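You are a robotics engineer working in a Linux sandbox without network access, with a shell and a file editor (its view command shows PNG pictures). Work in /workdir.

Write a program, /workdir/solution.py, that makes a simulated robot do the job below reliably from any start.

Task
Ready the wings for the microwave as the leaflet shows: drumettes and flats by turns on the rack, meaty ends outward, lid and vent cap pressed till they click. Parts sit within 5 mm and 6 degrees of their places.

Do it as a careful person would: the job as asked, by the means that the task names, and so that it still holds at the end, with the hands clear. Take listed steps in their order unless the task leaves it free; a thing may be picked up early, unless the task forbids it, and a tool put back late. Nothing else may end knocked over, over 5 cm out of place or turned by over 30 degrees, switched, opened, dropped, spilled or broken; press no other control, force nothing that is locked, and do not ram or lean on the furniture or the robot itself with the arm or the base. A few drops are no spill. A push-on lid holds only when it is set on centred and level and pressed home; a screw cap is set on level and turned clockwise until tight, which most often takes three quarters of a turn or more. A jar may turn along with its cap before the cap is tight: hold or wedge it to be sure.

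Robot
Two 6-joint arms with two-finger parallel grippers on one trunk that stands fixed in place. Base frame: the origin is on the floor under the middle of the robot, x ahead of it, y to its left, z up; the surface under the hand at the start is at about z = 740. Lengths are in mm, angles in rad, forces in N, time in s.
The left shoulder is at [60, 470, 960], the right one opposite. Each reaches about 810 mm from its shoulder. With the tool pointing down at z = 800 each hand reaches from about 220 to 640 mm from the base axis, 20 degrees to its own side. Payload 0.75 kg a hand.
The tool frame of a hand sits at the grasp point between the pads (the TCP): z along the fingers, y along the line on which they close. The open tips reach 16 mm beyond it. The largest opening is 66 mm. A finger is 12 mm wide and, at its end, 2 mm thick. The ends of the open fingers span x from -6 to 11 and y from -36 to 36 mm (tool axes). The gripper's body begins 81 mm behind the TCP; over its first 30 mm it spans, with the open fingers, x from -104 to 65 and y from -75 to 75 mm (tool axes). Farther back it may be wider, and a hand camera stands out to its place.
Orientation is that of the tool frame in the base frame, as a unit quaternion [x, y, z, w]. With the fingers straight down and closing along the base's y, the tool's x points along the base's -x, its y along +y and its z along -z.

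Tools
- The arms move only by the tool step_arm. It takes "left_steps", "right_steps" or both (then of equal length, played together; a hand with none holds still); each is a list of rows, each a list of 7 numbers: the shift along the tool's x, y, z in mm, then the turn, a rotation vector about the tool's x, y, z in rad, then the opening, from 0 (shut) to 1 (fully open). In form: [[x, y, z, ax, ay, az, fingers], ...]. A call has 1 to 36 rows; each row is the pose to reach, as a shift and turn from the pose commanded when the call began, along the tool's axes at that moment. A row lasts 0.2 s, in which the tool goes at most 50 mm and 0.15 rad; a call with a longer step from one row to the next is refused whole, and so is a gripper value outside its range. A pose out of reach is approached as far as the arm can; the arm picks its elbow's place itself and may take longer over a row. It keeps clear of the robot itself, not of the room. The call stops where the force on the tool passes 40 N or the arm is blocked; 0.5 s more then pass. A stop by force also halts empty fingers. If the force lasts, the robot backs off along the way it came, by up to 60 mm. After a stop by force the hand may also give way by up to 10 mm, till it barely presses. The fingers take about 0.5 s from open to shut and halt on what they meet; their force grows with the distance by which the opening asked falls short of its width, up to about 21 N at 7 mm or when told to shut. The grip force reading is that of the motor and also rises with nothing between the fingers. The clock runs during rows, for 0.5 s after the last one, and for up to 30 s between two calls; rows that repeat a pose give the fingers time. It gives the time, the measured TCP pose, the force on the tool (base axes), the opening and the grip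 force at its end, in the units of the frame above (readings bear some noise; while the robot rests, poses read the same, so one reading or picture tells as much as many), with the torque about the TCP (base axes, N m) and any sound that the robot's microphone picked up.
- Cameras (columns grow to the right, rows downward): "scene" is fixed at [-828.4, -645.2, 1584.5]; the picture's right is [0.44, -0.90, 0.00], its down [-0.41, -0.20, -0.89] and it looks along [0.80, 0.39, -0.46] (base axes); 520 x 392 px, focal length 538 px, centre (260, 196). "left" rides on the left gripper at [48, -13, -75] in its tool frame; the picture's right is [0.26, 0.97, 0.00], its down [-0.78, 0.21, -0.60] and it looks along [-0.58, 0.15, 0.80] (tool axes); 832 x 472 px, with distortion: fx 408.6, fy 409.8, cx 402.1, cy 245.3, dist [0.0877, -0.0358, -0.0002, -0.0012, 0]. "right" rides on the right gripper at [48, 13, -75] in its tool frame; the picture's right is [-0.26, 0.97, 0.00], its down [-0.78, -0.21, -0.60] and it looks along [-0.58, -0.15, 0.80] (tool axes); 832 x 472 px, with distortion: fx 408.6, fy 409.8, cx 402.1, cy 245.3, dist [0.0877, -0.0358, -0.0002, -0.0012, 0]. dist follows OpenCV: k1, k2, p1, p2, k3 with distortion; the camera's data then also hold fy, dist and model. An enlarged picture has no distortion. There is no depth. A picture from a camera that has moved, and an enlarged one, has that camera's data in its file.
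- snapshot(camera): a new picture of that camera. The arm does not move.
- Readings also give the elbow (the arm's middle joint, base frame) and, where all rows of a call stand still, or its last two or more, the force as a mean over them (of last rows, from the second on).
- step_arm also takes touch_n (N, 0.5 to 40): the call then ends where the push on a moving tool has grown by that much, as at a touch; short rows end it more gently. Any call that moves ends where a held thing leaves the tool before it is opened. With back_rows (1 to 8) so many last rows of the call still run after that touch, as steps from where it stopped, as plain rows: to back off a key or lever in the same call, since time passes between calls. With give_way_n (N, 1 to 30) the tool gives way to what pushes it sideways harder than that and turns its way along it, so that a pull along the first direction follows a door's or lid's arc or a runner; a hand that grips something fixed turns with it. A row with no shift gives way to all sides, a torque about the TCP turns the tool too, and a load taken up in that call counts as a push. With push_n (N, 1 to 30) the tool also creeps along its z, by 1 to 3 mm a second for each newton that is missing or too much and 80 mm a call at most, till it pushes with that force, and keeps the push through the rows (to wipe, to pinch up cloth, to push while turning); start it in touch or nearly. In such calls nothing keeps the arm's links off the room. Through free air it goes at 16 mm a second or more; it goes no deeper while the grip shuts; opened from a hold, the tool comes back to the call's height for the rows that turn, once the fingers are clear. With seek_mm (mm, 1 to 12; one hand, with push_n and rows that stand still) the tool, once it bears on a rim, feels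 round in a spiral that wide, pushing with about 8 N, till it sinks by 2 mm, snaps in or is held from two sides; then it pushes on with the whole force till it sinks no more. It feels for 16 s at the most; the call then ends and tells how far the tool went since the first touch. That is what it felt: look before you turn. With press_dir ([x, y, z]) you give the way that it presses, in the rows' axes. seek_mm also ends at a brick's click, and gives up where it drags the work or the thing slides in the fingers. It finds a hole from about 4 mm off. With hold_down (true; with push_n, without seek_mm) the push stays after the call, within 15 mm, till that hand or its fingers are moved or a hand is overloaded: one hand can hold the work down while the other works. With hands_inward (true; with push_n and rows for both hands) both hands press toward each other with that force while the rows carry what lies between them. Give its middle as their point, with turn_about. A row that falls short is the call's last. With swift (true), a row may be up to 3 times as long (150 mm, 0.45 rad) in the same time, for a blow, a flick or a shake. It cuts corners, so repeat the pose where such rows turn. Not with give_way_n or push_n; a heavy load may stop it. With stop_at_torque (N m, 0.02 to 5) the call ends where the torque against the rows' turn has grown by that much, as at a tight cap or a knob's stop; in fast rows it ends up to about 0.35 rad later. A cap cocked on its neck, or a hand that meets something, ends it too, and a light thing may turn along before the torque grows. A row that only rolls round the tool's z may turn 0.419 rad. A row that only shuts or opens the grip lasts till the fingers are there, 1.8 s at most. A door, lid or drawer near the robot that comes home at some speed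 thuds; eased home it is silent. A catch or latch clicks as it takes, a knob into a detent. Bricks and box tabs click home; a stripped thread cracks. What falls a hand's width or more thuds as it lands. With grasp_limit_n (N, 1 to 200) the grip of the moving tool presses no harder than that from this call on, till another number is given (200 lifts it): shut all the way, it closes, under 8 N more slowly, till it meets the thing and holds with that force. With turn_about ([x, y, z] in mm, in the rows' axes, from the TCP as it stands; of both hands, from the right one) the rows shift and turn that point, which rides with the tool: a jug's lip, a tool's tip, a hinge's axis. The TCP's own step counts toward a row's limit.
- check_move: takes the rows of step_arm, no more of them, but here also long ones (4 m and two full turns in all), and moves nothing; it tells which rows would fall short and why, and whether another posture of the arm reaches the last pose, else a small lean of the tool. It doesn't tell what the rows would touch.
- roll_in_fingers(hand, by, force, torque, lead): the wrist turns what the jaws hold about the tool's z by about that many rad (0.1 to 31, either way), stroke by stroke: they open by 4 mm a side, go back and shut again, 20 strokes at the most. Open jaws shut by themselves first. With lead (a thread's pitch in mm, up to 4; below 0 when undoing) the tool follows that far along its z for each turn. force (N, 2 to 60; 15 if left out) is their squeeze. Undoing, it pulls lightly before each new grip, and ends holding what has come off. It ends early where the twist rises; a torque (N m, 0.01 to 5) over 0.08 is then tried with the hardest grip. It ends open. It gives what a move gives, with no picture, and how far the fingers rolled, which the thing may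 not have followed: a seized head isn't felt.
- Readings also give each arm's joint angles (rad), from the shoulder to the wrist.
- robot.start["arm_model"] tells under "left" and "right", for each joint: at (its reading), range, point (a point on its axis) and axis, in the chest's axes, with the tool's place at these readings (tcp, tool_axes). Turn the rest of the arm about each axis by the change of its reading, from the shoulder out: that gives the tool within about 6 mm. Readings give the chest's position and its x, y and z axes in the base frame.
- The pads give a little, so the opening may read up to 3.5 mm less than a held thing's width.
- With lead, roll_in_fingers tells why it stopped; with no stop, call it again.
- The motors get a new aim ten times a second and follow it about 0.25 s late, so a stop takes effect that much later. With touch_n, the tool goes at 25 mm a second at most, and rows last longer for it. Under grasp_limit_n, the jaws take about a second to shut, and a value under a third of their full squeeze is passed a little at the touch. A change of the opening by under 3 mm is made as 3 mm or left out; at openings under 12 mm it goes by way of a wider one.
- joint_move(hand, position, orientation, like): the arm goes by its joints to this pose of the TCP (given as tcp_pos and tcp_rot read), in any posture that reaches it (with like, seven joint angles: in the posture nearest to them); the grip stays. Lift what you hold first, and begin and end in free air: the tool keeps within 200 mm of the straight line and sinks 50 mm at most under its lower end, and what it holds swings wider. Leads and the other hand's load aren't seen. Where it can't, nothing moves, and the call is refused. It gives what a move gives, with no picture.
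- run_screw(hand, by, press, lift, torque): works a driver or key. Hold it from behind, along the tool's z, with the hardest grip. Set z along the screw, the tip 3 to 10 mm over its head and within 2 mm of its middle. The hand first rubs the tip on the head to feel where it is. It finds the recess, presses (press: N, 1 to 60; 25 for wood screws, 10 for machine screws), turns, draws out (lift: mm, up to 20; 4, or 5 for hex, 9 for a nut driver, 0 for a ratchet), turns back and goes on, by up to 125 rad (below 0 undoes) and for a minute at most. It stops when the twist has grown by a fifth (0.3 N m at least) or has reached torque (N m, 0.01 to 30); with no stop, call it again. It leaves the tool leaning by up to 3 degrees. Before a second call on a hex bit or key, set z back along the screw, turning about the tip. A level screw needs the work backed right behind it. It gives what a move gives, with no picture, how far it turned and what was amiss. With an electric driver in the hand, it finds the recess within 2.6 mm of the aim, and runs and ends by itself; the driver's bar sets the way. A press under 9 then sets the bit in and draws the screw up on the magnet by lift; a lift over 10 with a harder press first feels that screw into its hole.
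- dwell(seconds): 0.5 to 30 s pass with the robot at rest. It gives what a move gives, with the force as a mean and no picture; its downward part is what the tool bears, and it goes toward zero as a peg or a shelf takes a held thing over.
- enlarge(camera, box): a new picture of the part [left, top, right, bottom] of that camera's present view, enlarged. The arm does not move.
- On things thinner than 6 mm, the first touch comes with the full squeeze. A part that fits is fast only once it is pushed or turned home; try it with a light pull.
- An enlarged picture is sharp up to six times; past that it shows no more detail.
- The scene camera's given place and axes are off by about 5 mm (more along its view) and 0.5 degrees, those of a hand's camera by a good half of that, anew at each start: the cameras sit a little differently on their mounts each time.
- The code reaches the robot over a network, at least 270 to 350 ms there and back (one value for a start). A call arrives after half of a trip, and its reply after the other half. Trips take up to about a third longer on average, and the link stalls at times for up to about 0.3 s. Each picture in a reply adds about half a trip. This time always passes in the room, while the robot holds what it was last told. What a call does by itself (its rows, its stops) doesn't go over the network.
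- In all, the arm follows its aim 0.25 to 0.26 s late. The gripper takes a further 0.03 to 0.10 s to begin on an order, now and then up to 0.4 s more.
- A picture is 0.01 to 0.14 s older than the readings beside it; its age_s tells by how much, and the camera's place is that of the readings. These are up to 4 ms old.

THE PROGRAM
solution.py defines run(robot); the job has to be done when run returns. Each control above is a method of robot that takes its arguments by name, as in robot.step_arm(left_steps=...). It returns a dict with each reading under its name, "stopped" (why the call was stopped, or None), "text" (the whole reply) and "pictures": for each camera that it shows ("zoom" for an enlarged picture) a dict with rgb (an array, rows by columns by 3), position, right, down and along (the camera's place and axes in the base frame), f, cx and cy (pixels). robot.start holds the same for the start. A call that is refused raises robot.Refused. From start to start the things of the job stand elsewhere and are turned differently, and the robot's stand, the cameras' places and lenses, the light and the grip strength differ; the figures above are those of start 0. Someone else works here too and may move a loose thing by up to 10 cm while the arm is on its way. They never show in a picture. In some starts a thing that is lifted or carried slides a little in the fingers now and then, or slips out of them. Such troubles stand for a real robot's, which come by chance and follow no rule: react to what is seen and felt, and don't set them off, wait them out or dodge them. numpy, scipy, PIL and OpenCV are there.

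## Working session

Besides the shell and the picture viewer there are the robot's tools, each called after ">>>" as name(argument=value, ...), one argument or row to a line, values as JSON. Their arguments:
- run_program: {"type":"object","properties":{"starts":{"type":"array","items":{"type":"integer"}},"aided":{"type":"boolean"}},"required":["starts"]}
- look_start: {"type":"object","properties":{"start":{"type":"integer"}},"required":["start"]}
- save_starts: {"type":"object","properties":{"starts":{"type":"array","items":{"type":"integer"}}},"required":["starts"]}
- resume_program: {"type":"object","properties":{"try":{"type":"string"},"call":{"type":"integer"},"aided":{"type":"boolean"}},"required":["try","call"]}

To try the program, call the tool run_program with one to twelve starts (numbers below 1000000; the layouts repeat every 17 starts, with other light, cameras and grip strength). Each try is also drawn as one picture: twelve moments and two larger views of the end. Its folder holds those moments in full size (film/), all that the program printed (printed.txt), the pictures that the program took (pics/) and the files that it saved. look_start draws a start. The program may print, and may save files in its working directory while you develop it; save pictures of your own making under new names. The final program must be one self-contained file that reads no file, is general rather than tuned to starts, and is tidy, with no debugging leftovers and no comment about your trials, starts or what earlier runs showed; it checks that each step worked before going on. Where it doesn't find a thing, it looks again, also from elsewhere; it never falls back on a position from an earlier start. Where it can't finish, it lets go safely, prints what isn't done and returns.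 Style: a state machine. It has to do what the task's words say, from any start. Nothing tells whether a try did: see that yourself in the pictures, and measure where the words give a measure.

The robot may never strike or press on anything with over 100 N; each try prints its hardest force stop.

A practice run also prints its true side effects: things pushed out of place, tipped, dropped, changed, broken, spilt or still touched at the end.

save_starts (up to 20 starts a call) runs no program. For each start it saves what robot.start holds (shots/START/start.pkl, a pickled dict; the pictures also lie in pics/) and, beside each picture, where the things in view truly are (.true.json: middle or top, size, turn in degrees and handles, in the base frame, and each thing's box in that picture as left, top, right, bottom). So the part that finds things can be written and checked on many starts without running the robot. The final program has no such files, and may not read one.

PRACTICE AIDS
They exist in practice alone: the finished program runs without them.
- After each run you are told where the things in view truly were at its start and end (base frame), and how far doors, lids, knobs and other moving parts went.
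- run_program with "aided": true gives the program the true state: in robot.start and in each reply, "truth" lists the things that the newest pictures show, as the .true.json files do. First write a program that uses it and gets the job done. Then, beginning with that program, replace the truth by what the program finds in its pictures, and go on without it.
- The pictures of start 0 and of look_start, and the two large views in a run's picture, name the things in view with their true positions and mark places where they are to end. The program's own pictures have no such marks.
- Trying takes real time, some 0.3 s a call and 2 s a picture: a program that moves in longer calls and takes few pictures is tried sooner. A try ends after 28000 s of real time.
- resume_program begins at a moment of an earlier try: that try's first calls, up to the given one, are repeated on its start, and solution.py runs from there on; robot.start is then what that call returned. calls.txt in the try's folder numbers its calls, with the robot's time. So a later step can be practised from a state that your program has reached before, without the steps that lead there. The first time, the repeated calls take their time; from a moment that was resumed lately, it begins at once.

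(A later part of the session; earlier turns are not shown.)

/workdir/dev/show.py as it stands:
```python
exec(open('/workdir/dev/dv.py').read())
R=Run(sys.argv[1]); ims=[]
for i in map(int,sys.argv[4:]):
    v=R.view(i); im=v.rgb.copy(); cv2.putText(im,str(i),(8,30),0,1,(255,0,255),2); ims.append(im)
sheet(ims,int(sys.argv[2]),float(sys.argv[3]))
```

View /workdir/runs/020_start0/film.png

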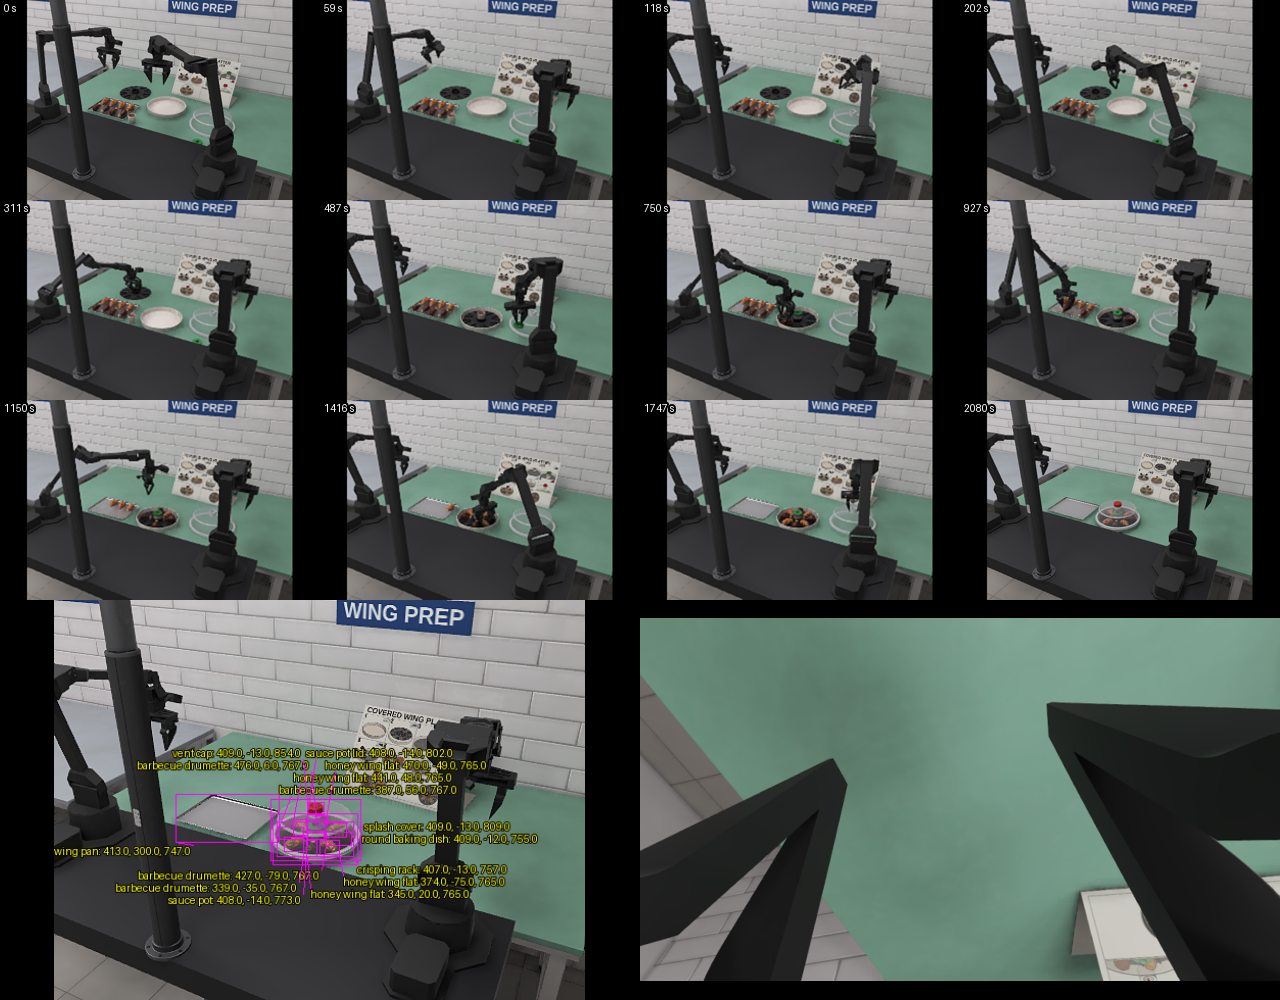

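```bash
cd /workdir; sed -n '69,92p;439,470p;509,560p' runs/020_start0/trace.txt | cut -c1-200; sed -n '357,414p' runs/020_start0/trace.txt | cut -c1-200
```

```text
209 L49 STATE lid clicked on cpu 14
213 L50   sight right lid [ 308.3 -298.4  740. ] err [ 1.3 -5.4  0. ] yaw 12.0 tilt 0.0/0 0.97/30
218 L51   sight right lid [ 308.2 -298.8  740. ] err [ 1.2 -5.8  0. ] yaw 12.0 tilt 0.0/0 0.81/46
218 L51 approach right lid tool [ 310. -298.  768.] lean 0 q [ 0.6   0.52  2.09  0.04  0.53 -0.02]
221 L51  reached [ 0.64 -0.12 -0.06  0.58 -0.51  0.24]
224 L52   held lid [ 2.4 -0.1 25.2] [ 309.  -299.   741.8] err [ 2.  -6.   1.8] yaw 11.9 tilt 9.7/0 0.42/18 0.74/35 w 16.6
229 L53   held lid [ 2.9 -0.5 27.1] [421.5 -39.4 822. ] err [ 6.5 -7.4  5. ] yaw 11.5 tilt 9.6/10 0.62/30 0.86/38 w 16.6
229 L53   sight right rack [421.3 -39.8 745. ] err [ 4.3 -6.8  0. ] yaw 0.1 tilt 0.0/0 0.81/153
231 L54   held lid [ 2.9 -0.5 27.1] [422.3 -40.1 803.2] err [ 5.3 -7.1  0.2] yaw 11.2 tilt 0.1/1 0.91/41 0.96/43 w 16.6
231 L54   sight right rack [421.1 -39.8 745. ] err [ 4.1 -6.8  0. ] yaw 0.0 tilt 0.0/0 0.73/147
237 L55   held lid [ 4.1 -0.6 26.5] [422.5 -38.3 795.9] err [ 4.5 -8.3  1.9] yaw 11.3 tilt 3.6/3 0.69/33 0.96/46 w 16.6
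238 L55  lowered False [-1.09 -0.2  15.13 -3.65  3.87  0.11] q [0.88 1.1  0.69 0.03 1.35 0.25] F [-4.8, -7.3, -0.7]
240 L56   held lid [ 4.1 -0.6 26.5] [422.2 -39.1 801.6] err [ 5.2 -7.1  0.6] yaw 11.2 tilt 0.3/1 0.92/44 0.90/44 w 16.6
240 L56   sight right rack [421.3 -39.5 745. ] err [ 4.3 -6.5  0. ] yaw -1.0 tilt 0.0/0 0.81/163
243 L57   held lid [ 4.1 -0.6 26.5] [423.1 -37.2 797.4] err [ 5.1 -7.2  0.4] yaw 11.4 tilt 1.6/1 0.83/40 0.94/47 w 16.6
244 L57  lowered False [ 0.1  -0.37 13.09  0.19 -0.27  0.37] q [0.88 1.01 0.87 0.02 1.16 0.25] F [-5.5, -6.3, -0.6]
246 L58   held lid [ 4.5 -0.4 26.5] [421.2 -39.5 803.3] err [ 4.2 -7.5  1.3] yaw 11.5 tilt 1.8/1 0.80/39 0.96/48 w 16.6
246 L58   sight right rack [421.4 -39.7 745. ] err [ 4.4 -6.7  0. ] yaw -1.0 tilt 0.0/0 0.77/155
248 L59   held lid [ 4.5 -0.4 26.5] [421.9 -39.  791.5] err [ 4.9 -7.   0.5] yaw 11.6 tilt 1.4/0 0.94/47 0.94/47 w 16.6
248 L59  lowered True [ 0.02  0.41  1.46 -0.28  1.32  0.57] q [0.88 1.03 0.88 0.02 1.13 0.25] F [-1.8, -0.9, 4.0]
250 L59   !! heard: snap
251 L59  pressed 1 [(array([-2., -1.,  4.]), array([417.9, -33.1, 818.8])), (array([ 2.,  4., 12.]), array([417.6, -34. , 818.5])), (array([ 0.,  2., 18.]), array([417.5, -34.7, 817.5])), (array([6., 
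258 L60   sight right rack [421.1 -39.6 745. ] err [ 4.1 -6.6  0. ] yaw -0.9 tilt 0.0/0 0.84/436
258 L60   sight right lid [421.8 -40.  790. ] err [ 4.8 -7.   0. ] yaw 9.8 tilt 0.0/0 0.92/34
733 L160 STATE cover on the dish cpu 62
738 L161   sight right cover [ 507.6 -319.4  740. ] err [ 0.6 -8.4  0. ] yaw -6.0 tilt 0.0/0 0.67/122
742 L162   sight right cover [ 507.9 -319.6  740. ] err [ 0.9 -8.6  0. ] yaw -6.0 tilt 0.0/0 0.73/139
742 L162 approach right cover tool [ 509. -319.  831.] lean 4 q [ 0.32  0.74  1.39  0.05  0.95 -0.02]
745 L162  reached [ 0.1   0.53  0.62  0.28 -0.9   0.38]
748 L163   held cover [ 8.  -0.7 90.3] [ 508.4 -319.9  739. ] err [ 1.4 -8.9 -1. ] yaw -6.0 tilt 0.1/0 0.42/59 0.83/119 w 37.4
753 L164   held cover [ 8.  -0.7 90.3] [412.8 -18.9 793.1] err [ 3.8 -7.9  0.1] yaw -5.3 tilt 0.5/0 0.72/99 0.59/80 w 37.4
753 L164   sight right lid None 0.52/22 0.00/0 0.00/0
756 L165   held cover [ 8.  -0.7 90.3] [411.2 -20.3 834.7] err [ 3.2 -8.3 -0.3] yaw -5.9 tilt 1.0/1 0.69/93 0.48/63 w 37.4
756 L165   sight right lid [411.7 -20.5 790. ] err [ 3.7 -7.5  0. ] yaw 9.8 tilt 0.0/0 0.76/25
759 L166   held cover [ 8.  -0.7 90.3] [414.1 -19.7 775.8] err [ 5.1 -7.7  0.8] yaw -5.9 tilt 0.3/1 0.74/105 0.82/115 w 37.4
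759 L166   sight right lid None 0.53/26 0.00/0 0.00/0
763 L167   held cover [ 8.  -0.7 90.3] [411.5 -20.2 821.4] err [ 3.5 -8.2  0.4] yaw -6.0 tilt 0.1/0 0.73/97 0.52/68 w 37.4
763 L167   sight right lid [411.7 -20.4 790. ] err [ 3.7 -7.4  0. ] yaw 9.8 tilt 0.0/0 0.66/23
767 L168   held cover [ 8.  -0.7 90.3] [412.7 -20.8 775.4] err [ 4.7 -7.8  0.4] yaw -6.0 tilt 0.3/0 0.74/104 0.79/111 w 37.4
767 L168   sight right lid None 0.45/24 0.00/0 0.00/0
771 L169   held cover [ 8.  -0.7 90.3] [413.2 -18.9 820.4] err [ 4.2 -7.9  0.4] yaw -5.7 tilt 0.1/0 0.65/86 0.53/70 w 37.4
771 L169   sight right lid [411.6 -20.4 790. ] err [ 3.6 -7.4  0. ] yaw 9.8 tilt 0.0/0 0.71/25
775 L170   held cover [ 8.  -0.7 90.3] [412.4 -18.  775. ] err [ 4.4 -7.  -0. ] yaw -5.7 tilt 0.2/0 0.69/94 0.45/60 w 37.4
775 L170   sight right lid None 0.30/16 0.00/0 0.00/0
779 L171   held cover [ 8.  -0.7 90.3] [411.5 -19.8 816.5] err [ 4.5 -7.8 -0.5] yaw -5.6 tilt 0.3/0 0.71/95 0.45/58 w 37.4
779 L171   sight right lid [411.7 -20.5 790. ] err [ 3.7 -7.5  0. ] yaw 9.8 tilt 0.0/0 0.61/22
779 L171 SETBACK the cover does not find its place
787 L171 STATE cover on the dish cpu 64
791 L172   sight right cover [ 512.9 -321.3  737.8] err [ 5.9 -9.3 -2.2] yaw -6.0 tilt 3.4/0 0.69/123
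795 L173   sight right cover [ 507.4 -320.2  738.8] err [ 0.4 -8.2 -1.2] yaw -6.0 tilt 0.1/0 0.82/155
795 L173 approach right cover tool [ 508. -320.  830.] lean 8 q [ 0.32  0.7   1.46  0.04  0.85 -0.01]
798 L173  reached [ 0.24 -0.02 -0.34  0.16 -0.87  0.16]
801 L174   held cover [15.  -0.5 89.1] [ 507.5 -320.6  738.8] err [ 1.5 -8.6 -1.2] yaw -5.9 tilt 0.0/0 0.77/108 0.77/111 w 37.4
806 L175   held cover [15.  -0.5 89.1] [411.  -19.6 794.1] err [ 4.  -7.6  0.1] yaw -6.0 tilt 0.4/1 0.62/83 0.21/27 w 37.4
806 L175   sight right lid [411.6 -20.2 790. ] err [ 3.6 -7.2  0. ] yaw 9.8 tilt 0.0/0 0.59/24
808 L176   held cover [15.  -0.5 89.1] [411.8 -20.4 772.1] err [ 4.8 -7.4  1.1] yaw -6.2 tilt 0.3/1 0.66/91 0.33/45 w 37.4
897 L194 STATE cover on the dish cpu 71
901 L195   sight right cover [ 510.6 -321.   738.3] err [ 5.6 -9.  -1.7] yaw -6.0 tilt 3.2/0 0.68/122
905 L196   sight right cover [ 505.6 -320.2  739.1] err [ 0.6 -8.2 -0.9] yaw -6.0 tilt 0.1/0 0.78/148
905 L196 approach right cover tool [ 507. -320.  830.] lean 8 q [ 0.33  0.69  1.47  0.04  0.84 -0.01]
908 L196  reached [ 0.59  0.21  0.27  0.38 -0.83  0.18]
911 L197   held cover [15.  -0.6 89.2] [ 505.3 -320.9  739.2] err [ 0.3 -8.9 -0.8] yaw -3.6 tilt 0.1/0 0.55/79 0.51/73 w 37.4
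916 L198   held cover [15.  -0.6 89.2] [411.5 -20.2 793.6] err [ 3.5 -7.2  0.6] yaw -4.4 tilt 0.0/1 0.62/83 0.32/43 w 37.4
916 L198   sight right lid [411.9 -20.6 790. ] err [ 3.9 -7.6  0. ] yaw 9.8 tilt 0.0/0 0.57/23
918 L199   held cover [15.  -0.6 89.2] [412.  -19.2 775.5] err [ 4.  -7.2  1.5] yaw -4.3 tilt 0.1/1 0.60/82 0.38/51 w 37.4
918 L199   sight right lid None 0.52/24 0.00/0 0.00/0
922 L200   held cover [15.  -0.6 89.2] [413.  -18.5 821. ] err [ 4.  -7.5  2. ] yaw -4.2 tilt 0.3/1 0.64/84 0.33/43 w 37.4
922 L200   sight right lid [411.8 -20.5 790. ] err [ 3.8 -7.5  0. ] yaw 9.8 tilt 0.0/0 0.81/26
926 L201   held cover [15.  -0.6 89.2] [412.7 -20.6 775.2] err [ 3.7 -7.6  1.2] yaw -4.3 tilt 0.0/1 0.66/90 0.28/37 w 37.4
926 L201   sight right lid None 0.52/24 0.00/0 0.00/0
930 L202   held cover [15.  -0.6 89.2] [413.6 -19.5 821.1] err [ 3.6 -7.5  1.1] yaw -4.2 tilt 0.1/1 0.67/89 0.59/78 w 37.4
930 L202   sight right lid [411.6 -20.6 790. ] err [ 3.6 -7.6  0. ] yaw 9.8 tilt 0.0/0 0.81/26
934 L203   held cover [15.  -0.6 89.2] [412.2 -18.7 775.4] err [ 4.2 -7.7  1.4] yaw -3.9 tilt 0.1/1 0.65/88 0.54/72 w 37.4
934 L203   sight right lid [411.8 -20.5 790. ] err [ 3.8 -7.5  0. ] yaw 9.8 tilt 0.0/0 0.57/26
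940 L204   held cover [15.  -0.6 89.2] [412.2 -20.1 762.6] err [ 3.2 -8.1  0.6] yaw -4.6 tilt 0.3/0 0.63/85 0.35/47 w 37.4
940 L204  lowered True [-0.64 -0.59  0.57 -0.21  0.28  3.44] q [ 0.93  1.01  0.8  -0.05  1.21  0.6 ] F [1.1, 2.2, 0.7]
947 L205   sight right lid None 0.42/15 0.00/0
950 L206   sight right lid [412.  -18.3 790. ] err [ 4.  -5.3  0. ] yaw 9.8 tilt 0.0/0 0.59/22
950 L206   sight right cover [413.1 -19.6 762. ] err [ 4.1 -7.6  0. ] yaw -3.6 tilt 0.0/0 0.65/69
950 L206 STATE vent cap clicked on cpu 73
953 L207   sight right cap [ 321.4 -392.   740. ] err [-0.6 -6.   0. ] yaw -0.3 tilt 0.0/0 0.76/60
957 L208   sight right cap [ 321.4 -391.   740. ] err [-0.6 -5.   0. ] yaw -0.1 tilt 0.0/0 0.96/99
957 L208 approach right cap tool [ 321. -392.  760.] lean 8 q [ 0.37  0.53  2.14 -0.17  0.57  2.4 ]
960 L208  reached [-0.24 -0.2   0.38  0.42 -0.08  0.42]
963 L209   held cap [ 4.6 -0.2 19.8] [ 319.8 -390.8  740. ] err [ 0.8 -4.8  0. ] yaw -1.0 tilt 0.1/0 0.82/88 0.80/85 w 44.1
968 L210   held cap [ 4.7 -0.3 19.9] [412.5 -20.7 881.2] err [ 4.5 -7.7  0.2] yaw -0.5 tilt 0.4/0 0.58/63 0.90/96 w 44.1
968 L210   sight right cover None 0.21/10 0.04/4
968 L210   sight right lid [411.8 -20.3 790. ] err [ 3.8 -7.3  0. ] yaw 9.8 tilt 0.0/0 0.94/17
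970 L211   held cap [ 4.7 -0.3 19.9] [412.2 -20.8 863.1] err [ 5.2 -6.8  0.1] yaw -0.2 tilt 0.2/1 0.91/97 0.89/95 w 44.1
970 L211   sight right cover None 0.36/18 0.02/2
970 L211   sight right lid [411.7 -20.2 790. ] err [ 3.7 -7.2  0. ] yaw 9.8 tilt 0.0/0 1.00/16
974 L212   held cap [ 4.7 -0.3 19.8] [412.9 -20.9 846.2] err [ 4.9 -6.9  0.2] yaw -0.3 tilt 0.5/1 0.59/64 0.90/96 w 44.1
974 L212  lowered True [  0.09   0.59   1.2    0.2   -0.64 167.72] q [0.9  0.97 0.83 0.04 1.19 0.01] F [0.6, 1.8, 3.9]
975 L212   !! heard: snap
976 L212  pressed 2 [(array([ -9., -10.,  -0.]), array([408.7, -14.6, 881.9])), (array([1., 2., 4.]), array([408.7, -14.8, 866.9])), (array([-1., -1., 13.]), array([408.8, -15.1, 865. ])), (array([6.,
982 L213   sight right cover [412.1 -20.2 762. ] err [ 3.1 -7.2  0. ] yaw -4.6 tilt 0.0/0 0.60/49
982 L213   sight right cap [412.4 -19.8 845. ] err [ 3.4 -6.8  0. ] yaw -0.2 tilt 0.0/0 0.80/68
660 L144 STATE flats on the rack cpu 50
666 L145   sight left rack [411.6 -19.7 745. ] err [ 4.6 -6.7  0. ] yaw 0.1 tilt 0.0/0 0.89/159
666 L145   sight left dish [413.4 -18.5 740. ] err [ 4.4 -6.5  0. ] yaw 1.9 tilt 0.0/0 1.00/84
666 L145   sight left lid [412.2 -19.8 790. ] err [ 4.2 -5.8  0. ] yaw 9.8 tilt 0.0/0 0.89/34
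666 L145   wing drumette [480.1   0.7 749. ] err [ 4.1 -5.3  0. ] yaw -0.6 tilt 0.0/0 sure 0.20
666 L145   wing drumette [391.7  49.4 749. ] err [ 4.7 -6.6  0. ] yaw -2.0 tilt 0.0/0 sure 0.31
666 L145   wing drumette [344.3 -40.8 749. ] err [ 5.3 -5.8  0. ] yaw -0.6 tilt 0.0/0 sure 0.46
666 L145   wing drumette [432. -85. 749.] err [ 5. -6.  0.] yaw -0.7 tilt 0.0/0 sure 0.27
669 L146   sight left rack [411.6 -19.6 745. ] err [ 4.6 -6.6  0. ] yaw 0.1 tilt 0.0/0 0.86/172
669 L146   sight left dish [413.7 -18.3 740. ] err [ 4.7 -6.3  0. ] yaw 1.9 tilt 0.0/0 1.00/83
669 L146   sight left lid [412.3 -19.7 790. ] err [ 4.3 -5.7  0. ] yaw 9.8 tilt 0.0/0 0.95/35
669 L146   wing drumette [480.4   0.3 749. ] err [ 4.4 -5.7  0. ] yaw 0.4 tilt 0.0/0 sure 0.33
669 L146   wing drumette [392.4  49.9 749. ] err [ 5.4 -6.1  0. ] yaw -2.0 tilt 0.0/0 sure 0.40
669 L146   wing drumette [344.5 -40.5 749. ] err [ 5.5 -5.5  0. ] yaw -0.1 tilt 0.0/0 sure 0.33
669 L146   wing flat [378.6 -80.2 749. ] err [ 4.6 -5.2  0. ] yaw 178.8 tilt 0.0/0 sure 0.02
669 L146   wing drumette [433.  -84.6 749. ] err [ 6.  -5.6  0. ] yaw -4.0 tilt 0.0/0 sure 0.30
669 L146   wing flat [474.4 -53.6 749. ] err [ 4.4 -4.6  0. ] yaw -0.0 tilt 0.0/0 sure 0.19
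672 L147   sight left rack [411.5 -19.7 745. ] err [ 4.5 -6.7  0. ] yaw 0.1 tilt 0.0/0 0.84/161
672 L147   sight left dish [413.1 -18.8 740. ] err [ 4.1 -6.8  0. ] yaw 1.9 tilt 0.0/0 1.00/88
672 L147   sight left lid [412.1 -19.9 790. ] err [ 4.1 -5.9  0. ] yaw 9.8 tilt 0.0/0 0.95/36
672 L147   wing flat [445.1  41.9 749. ] err [ 4.1 -6.1  0. ] yaw 0.0 tilt 0.0/0 sure 0.26
672 L147   wing drumette [391.2  48.8 749. ] err [ 4.2 -7.2  0. ] yaw -0.7 tilt 0.0/0 sure 0.32
672 L147   wing flat [377.4 -82.2 749. ] err [ 3.4 -7.2  0. ] yaw 0.6 tilt 0.0/0 sure 0.18
672 L147   wing flat [473.7 -55.9 749. ] err [ 3.7 -6.9  0. ] yaw -0.5 tilt 0.0/0 sure 0.11
678 L148 SETBACK the flat is no longer where it was
678 L148 STATE flats on the rack cpu 53
684 L149   sight left rack [411.7 -19.6 745. ] err [ 4.7 -6.6  0. ] yaw 0.1 tilt 0.0/0 0.87/158
684 L149   sight left dish [413.4 -18.4 740. ] err [ 4.4 -6.4  0. ] yaw 1.9 tilt 0.0/0 0.99/83
684 L149   sight left lid [412.3 -19.7 790. ] err [ 4.3 -5.7  0. ] yaw 9.8 tilt 0.0/0 0.89/34
684 L149   wing drumette [480.    0.7 749. ] err [ 4.  -5.3  0. ] yaw -0.6 tilt 0.0/0 sure 0.20
684 L149   wing drumette [391.8  49.2 749. ] err [ 4.8 -6.8  0. ] yaw -1.6 tilt 0.0/0 sure 0.28
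684 L149   wing drumette [344.3 -40.6 749. ] err [ 5.3 -5.6  0. ] yaw -0.7 tilt 0.0/0 sure 0.32
684 L149   wing drumette [432.2 -85.  749. ] err [ 5.2 -6.   0. ] yaw -0.2 tilt 0.0/0 sure 0.20
684 L149   wing flat [379.9 -79.7 749. ] err [ 5.9 -4.7  0. ] yaw 1.8 tilt 0.0/0 sure 0.32
684 L149   wing flat [445.3  42.4 749. ] err [ 4.3 -5.6  0. ] yaw 0.4 tilt 0.0/0 sure 0.22
687 L150   sight left rack [411.9 -19.6 745. ] err [ 4.9 -6.6  0. ] yaw 0.1 tilt 0.0/0 0.84/172
687 L150   sight left dish [413.9 -18.3 740. ] err [ 4.9 -6.3  0. ] yaw 1.9 tilt 0.0/0 0.98/82
687 L150   sight left lid [412.5 -19.7 790. ] err [ 4.5 -5.7  0. ] yaw 9.8 tilt 0.0/0 0.95/35
687 L150   wing drumette [480.5   0.3 749. ] err [ 4.5 -5.7  0. ] yaw 0.7 tilt 0.0/0 sure 0.19
687 L150   wing drumette [392.6  49.9 749. ] err [ 5.6 -6.1  0. ] yaw -1.0 tilt 0.0/0 sure 0.51
687 L150   wing drumette [344.9 -40.6 749. ] err [ 5.9 -5.6  0. ] yaw 0.1 tilt 0.0/0 sure 0.41
687 L150   wing flat [378.  -81.5 749. ] err [ 4.  -6.5  0. ] yaw 1.8 tilt 0.0/0 sure 0.19
687 L150   wing drumette [433.2 -84.4 749. ] err [ 6.2 -5.4  0. ] yaw -4.0 tilt 0.0/0 sure 0.17
687 L150   wing flat [474.5 -53.8 749. ] err [ 4.5 -4.8  0. ] yaw -0.5 tilt 0.0/0 sure 0.13
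690 L151   wing flat [464.4 197.8 744. ] err [ 3.4 -6.2  0. ] yaw -0.3 tilt 0.0/0 sure 0.39
695 L152   wing flat [465.1 197.6 744. ] err [ 4.1 -6.4  0. ] yaw -0.7 tilt 0.0/0 sure 0.29
695 L152 approach left flat tool [466. 198. 771.] lean 10 q [-0.62  0.83  1.45  0.13  0.71  2.46]
700 L152  reached [-0.18  0.04  0.86  0.21  0.5   0.08]
703 L153   held flat [-9.  -0.4 27.3] [463.7 197.  743.9] err [ 3.7 -5.  -0.1] yaw -1.5 tilt 3.8/0 0.71/32 0.87/40 w 32.5
709 L154   held flat [-9.  -0.4 27.3] [349.5  13.7 783.9] err [ 4.5 -6.3  3.9] yaw -0.8 tilt 0.1/4 0.72/33 0.77/36 w 32.5
709 L154   sight left dish [413.5 -18.5 740. ] err [ 4.5 -6.5  0. ] yaw 1.9 tilt 0.0/0 0.93/56
711 L155   held flat [-8.6 -1.2 26.7] [348.6  13.5 763.6] err [ 3.6 -6.5  3.6] yaw -0.5 tilt 3.0/4 0.67/31 0.85/40 w 32.5
711 L155   sight left dish [413.5 -18.4 740. ] err [ 4.5 -6.4  0. ] yaw 1.9 tilt 0.0/0 0.87/41
713 L156   held flat [-8.6 -1.2 26.7] [348.1  13.5 763.5] err [ 3.1 -5.5  4.5] yaw -0.9 tilt 0.2/5 0.89/41 0.87/39 w 32.5
713 L156   sight left dish [413.6 -18.3 740. ] err [ 4.6 -6.3  0. ] yaw 1.9 tilt 0.0/0 0.94/44
720 L157   held flat [-9.1 -2.2 24.7] [348.7  13.  752.2] err [ 3.7 -7.   1.2] yaw -0.6 tilt 4.6/0 0.40/19 0.77/34 w 32.4
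720 L157  lowered True [-0.11 -0.62  3.19 -4.51  0.94  1.28] q [-0.98  1.24  0.62 -0.08  1.52 -0.54] F [-7.7, 13.5, 1.9]
723 L157 MOVED flat corrections 3
```

```bash
cd /workdir; sed -n '102,356p' runs/020_start0/trace.txt | grep -v "sight left \(dish\|lid\)" | cut -c1-150 | sed 's/tilt 0.0\/0//' | awk 'NR<=75 || NR>=135' | head -170
```

```text
309 L71 STATE drumettes on the rack cpu 19
314 L72   sight left rack [411.7 -19.  745. ] err [ 3.7 -7.   0. ] yaw 0.4  0.92/470
317 L73   wing flat [463.7 260.7 744. ] err [ 3.7 -7.3  0. ] yaw -0.4  sure 0.43
317 L73   wing flat [463.6 324.8 744. ] err [ 3.6 -7.2  0. ] yaw -0.7  sure 0.32
317 L73   wing flat [464.1 196.8 744. ] err [ 3.1 -7.2  0. ] yaw -0.6  sure 0.37
317 L73   wing flat [464.2 388.5 744. ] err [ 4.2 -7.5  0. ] yaw -0.0  sure 0.43
320 L74   wing drumette [371.3 260.  744. ] err [ 4.3 -8.   0. ] yaw 0.0  sure 0.21
320 L74   wing drumette [371.3 388.  744. ] err [ 4.3 -8.   0. ] yaw -0.3  sure 0.35
320 L74   wing drumette [368.9 197.3 744. ] err [ 3.9 -6.7  0. ] yaw -0.9  sure 0.36
320 L74   wing drumette [369.  324.7 744. ] err [ 4.  -7.3  0. ] yaw -0.5  sure 0.52
320 L74   wing flat [464.1 260.6 744. ] err [ 4.1 -7.4  0. ] yaw -0.3  sure 0.32
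320 L74   wing flat [464.  388.7 744. ] err [ 4.  -7.3  0. ] yaw -0.1  sure 0.27
320 L74   wing flat [464.2 196.6 744. ] err [ 3.2 -7.4  0. ] yaw -0.7  sure 0.24
324 L75   wing drumette [371.  388.2 744. ] err [ 4.  -7.8  0. ] yaw 0.3  sure 0.36
324 L75 approach left drumette tool [357. 387. 771.] lean 0 q [-0.25  0.5   2.09 -0.    0.55 -0.37]
328 L75  reached [ 0.15 -0.06 -0.02 -0.05 -0.18 -0.24]
331 L76   held drumette [-13.3  -0.4  26.5] [371.6 386.9 744.1] err [ 4.6 -7.1  0.1] yaw 0.1  0.65/34 0.77/40 w 33.4
336 L77   held drumette [-11.4  -1.2  23.9] [347.7  13.5 785.4] err [ 1.7 -6.5  2.4] yaw -0.3 tilt 2.5/0 0.49/25 0.82/42 w 33.4
338 L78   held drumette [-11.4  -1.2  23.9] [347.4  15.1 764.7] err [ 2.4 -6.9  3.7] yaw -0.6 tilt 0.3/2 0.73/38 0.65/34 w 33.4
344 L79   held drumette [-11.4  -1.2  23.9] [347.3  16.1 750.2] err [ 2.3 -5.9  1.2] yaw -0.7 tilt 0.4/0 0.73/38 0.80/40 w 33.3
344 L79  lowered True [ 0.58 -0.32  1.17 -0.39 -0.2  -0.08] q [-1.03  1.    1.1   0.05  1.03 -0.59] F [-1.5, 2.8, 5.4]
347 L79 MOVED drumette corrections 0
347 L79 STATE drumettes on the rack cpu 23
351 L80   sight left rack [411.2 -19.9 745. ] err [ 4.2 -6.9  0. ] yaw 0.0  0.90/454
351 L80   wing drumette [348.3  14.3 749. ] err [ 4.3 -6.7  0. ] yaw 0.1  sure 0.48
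357 L81   wing drumette [347.6  15.6 749. ] err [ 3.6 -5.4  0. ] yaw -0.3  sure 0.24
357 L81 approach right drumette tool [335.  22. 776.] lean 0 q [1.06 1.17 0.74 0.04 1.22 1.54]
360 L81  reached [ 0.04  0.08  0.78  0.13 -0.38 -0.13]
363 L82   held drumette [-14.3   0.1  24.7] [346.9  15.7 749.1] err [ 3.9 -4.3  0.1] yaw -1.6  0.59/29 0.71/35 w 33.5
368 L83   held drumette [-14.3   0.1  24.7] [432.1 -86.2 783.7] err [ 6.1 -8.2  0.7] yaw -1.7 tilt 0.4/1 0.69/34 0.65/31 w 33.5
368 L83   sight right dish [413.8 -18.8 740. ] err [ 4.8 -6.8  0. ] yaw 1.9  0.98/48
370 L84   held drumette [-14.3   0.1  24.7] [433.  -87.9 763.9] err [ 6.  -7.9  1.9] yaw -0.8 tilt 0.3/1 0.61/30 0.61/30 w 33.5
370 L84   sight right dish [413.7 -19.2 740. ] err [ 4.7 -7.2  0. ] yaw 1.9  0.81/39
372 L85   held drumette [-14.3   0.1  24.7] [432.8 -88.1 750. ] err [ 5.8 -9.1  1. ] yaw -1.3 tilt 0.4/1 0.80/39 0.69/33 w 33.5
372 L85  lowered True [ 0.33  0.27  1.01  0.29 -0.24 -0.26] q [ 0.77  1.03  1.04  0.04  1.07 -1.09] F [0.8, 0.6, 3.0]
375 L85 MOVED drumette corrections 0
375 L85 STATE drumettes on the rack cpu 25
381 L86   sight left rack [411.1 -19.9 745. ] err [ 4.1 -6.9  0. ] yaw -0.1  0.89/408
381 L86   wing drumette [431.8 -85.3 749. ] err [ 4.8 -5.3  0. ] yaw -3.2  sure 0.40
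384 L87   wing drumette [371.2 260.9 744. ] err [ 4.2 -7.1  0. ] yaw -0.6  sure 0.45
384 L87   wing drumette [369.7 325.7 744. ] err [ 4.7 -6.3  0. ] yaw -0.6  sure 0.38
384 L87   wing flat [464.  261.6 744. ] err [ 4.  -6.4  0. ] yaw -0.2  sure 0.33
384 L87   wing flat [464.  389.4 744. ] err [ 4.  -6.6  0. ] yaw -0.1  sure 0.27
384 L87   wing flat [464.  197.7 744. ] err [ 3.  -6.3  0. ] yaw -0.3  sure 0.25
384 L87   wing flat [463.8 325.3 744. ] err [ 3.8 -6.7  0. ] yaw -0.4  sure 0.29
388 L88   wing drumette [371.1 260.6 744. ] err [ 4.1 -7.4  0. ] yaw 0.1  sure 0.40
388 L88 approach left drumette tool [359. 259. 771.] lean 20 q [-0.53  0.78  1.6  -0.16  1.1  -0.55]
393 L88  reached [ 0.2  -0.46  0.29 -0.06 -0.43  0.2 ]
396 L89   held drumette [-20.8  -1.2  20. ] [371.  260.8 744.2] err [ 5.  -7.2  0.2] yaw 0.1 tilt 0.1/0 0.73/38 0.81/42 w 32.5
402 L90   held drumette [-20.8  -1.2  20. ] [477.4   0.5 777.2] err [ 4.4 -4.5  2.2] yaw 0.1 tilt 0.4/1 0.71/37 0.80/41 w 32.5
404 L91   held drumette [-20.8  -1.2  20. ] [478.4   1.  761.9] err [ 4.4 -4.  -0.1] yaw -0.0 tilt 0.3/1 0.79/41 0.85/44 w 32.5
408 L92   held drumette [-20.8  -1.2  20. ] [480.2   0.3 749.2] err [ 4.2 -4.7  0.2] yaw 0.1 tilt 0.2/1 0.67/35 0.76/39 w 32.5
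408 L92  lowered True [ 0.57 -0.34  0.24 -0.13 -0.13  0.13] q [-0.91  1.33  0.47  0.31  1.17  1.79] F [2.4, -2.4, 2.4]
411 L92 MOVED drumette corrections 0
411 L92 STATE drumettes on the rack cpu 27
415 L93   sight left rack [411.4 -20.  745. ] err [ 4.4 -7.   0. ] yaw -0.1  0.91/364
415 L93   wing drumette [480.    0.4 749. ] err [ 4.  -5.6  0. ] yaw 0.1  sure 0.35
415 L93   wing drumette [432.  -85.2 749. ] err [ 5.  -5.2  0. ] yaw -2.5  sure 0.43
418 L94   wing drumette [369.6 198.2 744. ] err [ 4.6 -5.8  0. ] yaw -0.0  sure 0.56
418 L94   wing drumette [369.8 325.9 744. ] err [ 4.8 -6.1  0. ] yaw -1.4  sure 0.40
418 L94   wing flat [464.1 261.4 744. ] err [ 4.1 -6.6  0. ] yaw -0.4  sure 0.35
418 L94   wing flat [464.  325.2 744. ] err [ 4.  -6.8  0. ] yaw -0.3  sure 0.24
418 L94   wing flat [463.9 389.4 744. ] err [ 3.9 -6.6  0. ] yaw -0.1  sure 0.32
418 L94   wing flat [464.6 197.6 744. ] err [ 3.6 -6.4  0. ] yaw -0.8  sure 0.41
422 L95   wing drumette [369.9 325.6 744. ] err [ 4.9 -6.4  0. ] yaw 0.2  sure 0.44
422 L95 approach left drumette tool [388. 327. 771.] lean 0 q [-0.4   0.6   1.9  -0.01  0.64 -0.5 ]
425 L95  reached [-0.45  0.09 -0.43 -0.34 -0.88  0.43]
428 L96   held drumette [16.   0.1 24.8] [370.7 325.7 744. ] err [ 5.7 -6.3 -0. ] yaw 1.1  0.74/32 0.64/27 w 33.9
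434 L97   held drumette [16.   0.1 24.8] [343.2 -41.3 784.8] err [ 4.2 -6.3  1.8] yaw 0.8 tilt 0.1/1 0.69/29 0.78/31 w 33.9
436 L98   held drumette [16.   0.1 24.8] [344.9 -41.5 765.4] err [ 3.9 -6.5  0.4] yaw 1.1 tilt 0.0/1 0.63/26 0.62/25 w 33.8
441 L99   held drumette [16.   0.1 24.8] [343.2 -40.7 749.8] err [ 4.2 -5.7 -0.2] yaw 0.9 tilt 0.7/1 0.60/25 0.70/28 w 33.8
441 L99  lowered True [-0.59  0.02  0.78  0.66  0.32  0.01] q [-1.09  1.24  0.61 -0.02  1.31  1.7 ] F [-5.3, 10.5, 1.7]
444 L99 MOVED drumette corrections 0
444 L99 STATE drumettes on the rack cpu 30
448 L100   sight left rack [411.5 -20.2 745. ] err [ 4.5 -7.2  0. ] yaw -0.0  0.90/307
554 L122  lowered True [-0.32 -0.75 -0.37 -0.39  0.25  0.12] q [-0.94  1.35  0.43 -0.37  1.2  -1.99] F [6.1, -10.6, 1.6]
557 L122 MOVED flat corrections 0
557 L122 STATE flats on the rack cpu 39
561 L123   sight left rack [411.5 -19.9 745. ] err [ 4.5 -6.9  0. ] yaw 0.0  0.87/209
561 L123   wing drumette [480.1   0.5 749. ] err [ 4.1 -5.5  0. ] yaw -0.5  sure 0.35
561 L123   wing drumette [391.9  49.2 749. ] err [ 4.9 -6.8  0. ] yaw -2.4  sure 0.38
561 L123   wing drumette [344.2 -41.  749. ] err [ 5.2 -6.   0. ] yaw -0.2  sure 0.33
561 L123   wing drumette [432.2 -85.1 749. ] err [ 5.2 -6.1  0. ] yaw -1.9  sure 0.35
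561 L123   wing flat [474.5 -54.7 749. ] err [ 5.5 -5.7  0. ] yaw -2.1  sure 0.05
564 L124   sight left rack [411.6 -19.9 745. ] err [ 4.6 -6.9  0. ] yaw 0.0  0.83/197
564 L124   wing drumette [480.2   0.2 749. ] err [ 4.2 -5.8  0. ] yaw -0.3  sure 0.26
564 L124   wing drumette [392.4  49.8 749. ] err [ 5.4 -6.2  0. ] yaw -0.7  sure 0.48
564 L124   wing drumette [344.9 -40.7 749. ] err [ 5.9 -5.7  0. ] yaw -0.0  sure 0.40
564 L124   wing flat [377.7 -83.9 749. ] err [ 4.7 -5.9  0. ] yaw 1.8  sure 0.15
564 L124   wing drumette [433.  -84.9 749. ] err [ 6.  -5.9  0. ] yaw -4.3  sure 0.31
564 L124   wing flat [474.6 -54.1 749. ] err [ 5.6 -5.1  0. ] yaw -0.6  sure 0.14
567 L125   wing flat [464.  261.7 744. ] err [ 4.  -6.3  0. ] yaw 0.2  sure 0.39
571 L126   wing flat [464.1 261.7 744. ] err [ 4.1 -6.3  0. ] yaw -0.3  sure 0.35
571 L126 approach left flat tool [462. 262. 771.] lean 0 q [-0.47  0.81  1.48 -0.01  0.85 -0.54]
574 L126  reached [-0.65 -0.38  0.18 -0.11 -0.53 -0.04]
577 L127   held flat [-2.1 -0.5 25.9] [464.9 260.7 744.1] err [ 4.9 -6.3  0.1] yaw -0.0 tilt 0.1/0 0.72/34 0.79/37 w 32.8
582 L128   held flat [-2.1 -0.5 25.9] [444.5  41.5 783.7] err [ 3.5 -5.5  0.7] yaw -1.1 tilt 0.2/0 0.66/31 0.74/34 w 32.8
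584 L129   held flat [-2.1 -0.5 25.9] [445.9  43.3 764.6] err [ 3.9 -5.7  0.6] yaw -1.1 tilt 0.2/0 0.62/29 0.74/34 w 32.8
590 L130   held flat [-1.6 -1.3 24.2] [444.9  43.8 750.7] err [ 3.9 -4.2  1.7] yaw 0.2 tilt 2.3/0 0.57/27 0.77/36 w 32.8
590 L130  lowered True [0.02 0.89 1.69 1.7  1.58 1.21] q [-0.83  1.19  0.72 -0.02  1.23  1.19] F [1.8, -0.7, 2.2]
593 L130 MOVED flat corrections 0
593 L130 STATE flats on the rack cpu 43
597 L131   sight left rack [411.7 -19.7 745. ] err [ 4.7 -6.7  0. ] yaw 0.1  0.90/160
597 L131   wing drumette [480.1   0.6 749. ] err [ 4.1 -5.4  0. ] yaw -0.2  sure 0.35
597 L131   wing drumette [391.7  49.3 749. ] err [ 4.7 -6.7  0. ] yaw -1.8  sure 0.28
597 L131   wing drumette [344.5 -40.7 749. ] err [ 5.5 -5.7  0. ] yaw -0.2  sure 0.29
597 L131   wing drumette [432.3 -85.  749. ] err [ 5.3 -6.   0. ] yaw -1.2  sure 0.46
597 L131   wing flat [445.3  41.8 749. ] err [ 4.3 -6.2  0. ] yaw 0.4  sure 0.17
597 L131   wing flat [474.5 -54.4 749. ] err [ 5.5 -5.4  0. ] yaw -2.2  sure 0.13
600 L132   sight left rack [411.9 -19.7 745. ] err [ 4.9 -6.7  0. ] yaw 0.0  0.82/168
600 L132   wing drumette [392.5  49.8 749. ] err [ 5.5 -6.2  0. ] yaw -0.6  sure 0.55
600 L132   wing drumette [345.1 -40.5 749. ] err [ 6.1 -5.5  0. ] yaw 0.0  sure 0.45
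600 L132   wing flat [378.  -83.6 749. ] err [ 5.  -6.6  0. ] yaw 2.4  sure 0.08
600 L132   wing drumette [433.3 -84.7 749. ] err [ 6.3 -5.7  0. ] yaw -5.4  sure 0.21
600 L132   wing flat [474.6 -53.7 749. ] err [ 5.6 -4.7  0. ] yaw -0.4  sure 0.17
600 L132   wing drumette [480.5   0.3 749. ] err [ 4.5 -5.7  0. ] yaw -0.1  sure 0.18
606 L133   wing flat [377.3 -83.3 749. ] err [ 4.3 -6.3  0. ] yaw -1.0  sure 0.34
606 L133 approach right flat tool [376. -85. 776.] lean 0 q [ 0.88  0.94  1.21  0.04  0.99 -0.23]
610 L133  reached [-0.27  0.22 -0.05  0.76 -0.69  0.3 ]
613 L134   held flat [-0.6  0.1 25.9] [376.1 -84.5 749.8] err [ 4.1 -7.5  0.8] yaw -0.7 tilt 2.6/0 0.64/34 0.84/41 w 32.9
616 L135   held flat [-0.6  0.1 25.9] [377.6 -83.5 780.9] err [ 3.6 -7.5  1.9] yaw -1.0 tilt 0.3/2 0.82/40 0.78/38 w 32.9
616 L135   sight right dish [412.9 -19.1 740. ] err [ 3.9 -7.1  0. ] yaw 1.9  0.91/43
618 L136   held flat [-0.6  0.1 25.9] [377.5 -84.  764.7] err [ 3.5 -8.   2.7] yaw -1.2 tilt 0.2/2 0.82/40 0.88/43 w 32.9
618 L136   sight right dish [413.2 -19.2 740. ] err [ 4.2 -7.2  0. ] yaw 1.9  0.90/35
623 L137   held flat [-0.6  0.1 25.9] [377.6 -83.5 749.6] err [ 3.6 -8.5  0.6] yaw -0.9 tilt 0.7/1 0.76/37 0.86/42 w 32.8
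623 L137  lowered True [-0.05 -0.2   0.6  -0.64  0.3   0.08] q [ 0.9   0.96  1.17 -0.    1.03 -0.18] F [-5.2, -4.6, -0.3]
626 L137 MOVED flat corrections 1
626 L137 STATE flats on the rack cpu 46
632 L138   sight left rack [411.3 -19.7 745. ] err [ 4.3 -6.7  0. ] yaw 0.1  0.88/158
632 L138   wing drumette [479.8   0.8 749. ] err [ 3.8 -5.2  0. ] yaw -0.8  sure 0.39
632 L138   wing flat [445.   42.4 749. ] err [ 4.  -5.6  0. ] yaw -0.0  sure 0.19
632 L138   wing drumette [391.4  49.4 749. ] err [ 4.4 -6.6  0. ] yaw -2.0  sure 0.20
632 L138   wing drumette [344.1 -40.6 749. ] err [ 5.1 -5.6  0. ] yaw -0.4  sure 0.38
632 L138   wing drumette [431.9 -85.1 749. ] err [ 4.9 -6.1  0. ] yaw -1.2  sure 0.24
632 L138   wing flat [380.4 -79.3 749. ] err [ 6.4 -4.3  0. ] yaw 1.5  sure 0.17
635 L139   sight left rack [411.7 -19.6 745. ] err [ 4.7 -6.6  0. ] yaw 0.0  0.79/164
635 L139   wing drumette [480.5   0.3 749. ] err [ 4.5 -5.7  0. ] yaw 0.2  sure 0.16
635 L139   wing drumette [392.5  49.8 749. ] err [ 5.5 -6.2  0. ] yaw -1.0  sure 0.52
635 L139   wing drumette [345.7 -40.5 749. ] err [ 6.7 -5.5  0. ] yaw 0.7  sure 0.37
635 L139   wing flat [379.  -81.5 749. ] err [ 5.  -6.5  0. ] yaw 2.8  sure 0.12
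635 L139   wing drumette [433.1 -84.5 749. ] err [ 6.1 -5.5  0. ] yaw -4.4  sure 0.32
635 L139   wing flat [474.5 -53.9 749. ] err [ 5.5 -4.9  0. ] yaw -0.5  sure 0.29
641 L140   wing flat [378.4 -81.2 749. ] err [ 4.4 -6.2  0. ] yaw -0.3  sure 0.36
641 L140 approach right flat tool [377. -83. 776.] lean 0 q [ 0.88  0.95  1.19  0.04  1.   -0.22]
644 L140  reached [ 0.02  0.02  1.23  0.57 -0.41  0.28]
647 L141   held flat [-2.1 -0.2 25.7] [377.4 -82.4 749.1] err [ 3.4 -7.4  0.1] yaw -0.3 tilt 0.1/0 0.78/38 0.83/39 w 32.9
650 L142   held flat [-2.1 -0.2 25.7] [378.6 -83.  781.3] err [ 3.6 -8.   0.3] yaw -1.0 tilt 0.5/0 0.84/41 0.79/38 w 32.9
650 L142   sight right dish [412.8 -19.1 740. ] err [ 3.8 -7.1  0. ] yaw 1.9  0.88/43
652 L143   held flat [-2.1 -0.2 25.7] [377.5 -83.5 765.4] err [ 3.5 -7.5  0.4] yaw -1.0 tilt 0.2/0 0.75/36 0.83/39 w 32.9
652 L143   sight right dish [413.1 -19.  740. ] err [ 4.1 -7.   0. ] yaw 1.9  0.90/38
657 L144   held flat [-2.1 -0.2 25.7] [377.3 -82.6 749.1] err [ 4.3 -7.6  0.1] yaw -1.7 tilt 0.2/0 0.81/39 0.79/38 w 32.8
657 L144  lowered True [-0.38  0.36  0.11  0.13 -0.11  0.27] q [ 0.88  0.94  1.22  0.04  0.97 -0.23] F [0.0, 0.4, 5.6]
660 L144 MOVED flat corrections 2
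```

```bash
cd /workdir; python3 dev/show.py 020 2 0.8 52 164 166 170 148 210
```

```text
(no output)
```

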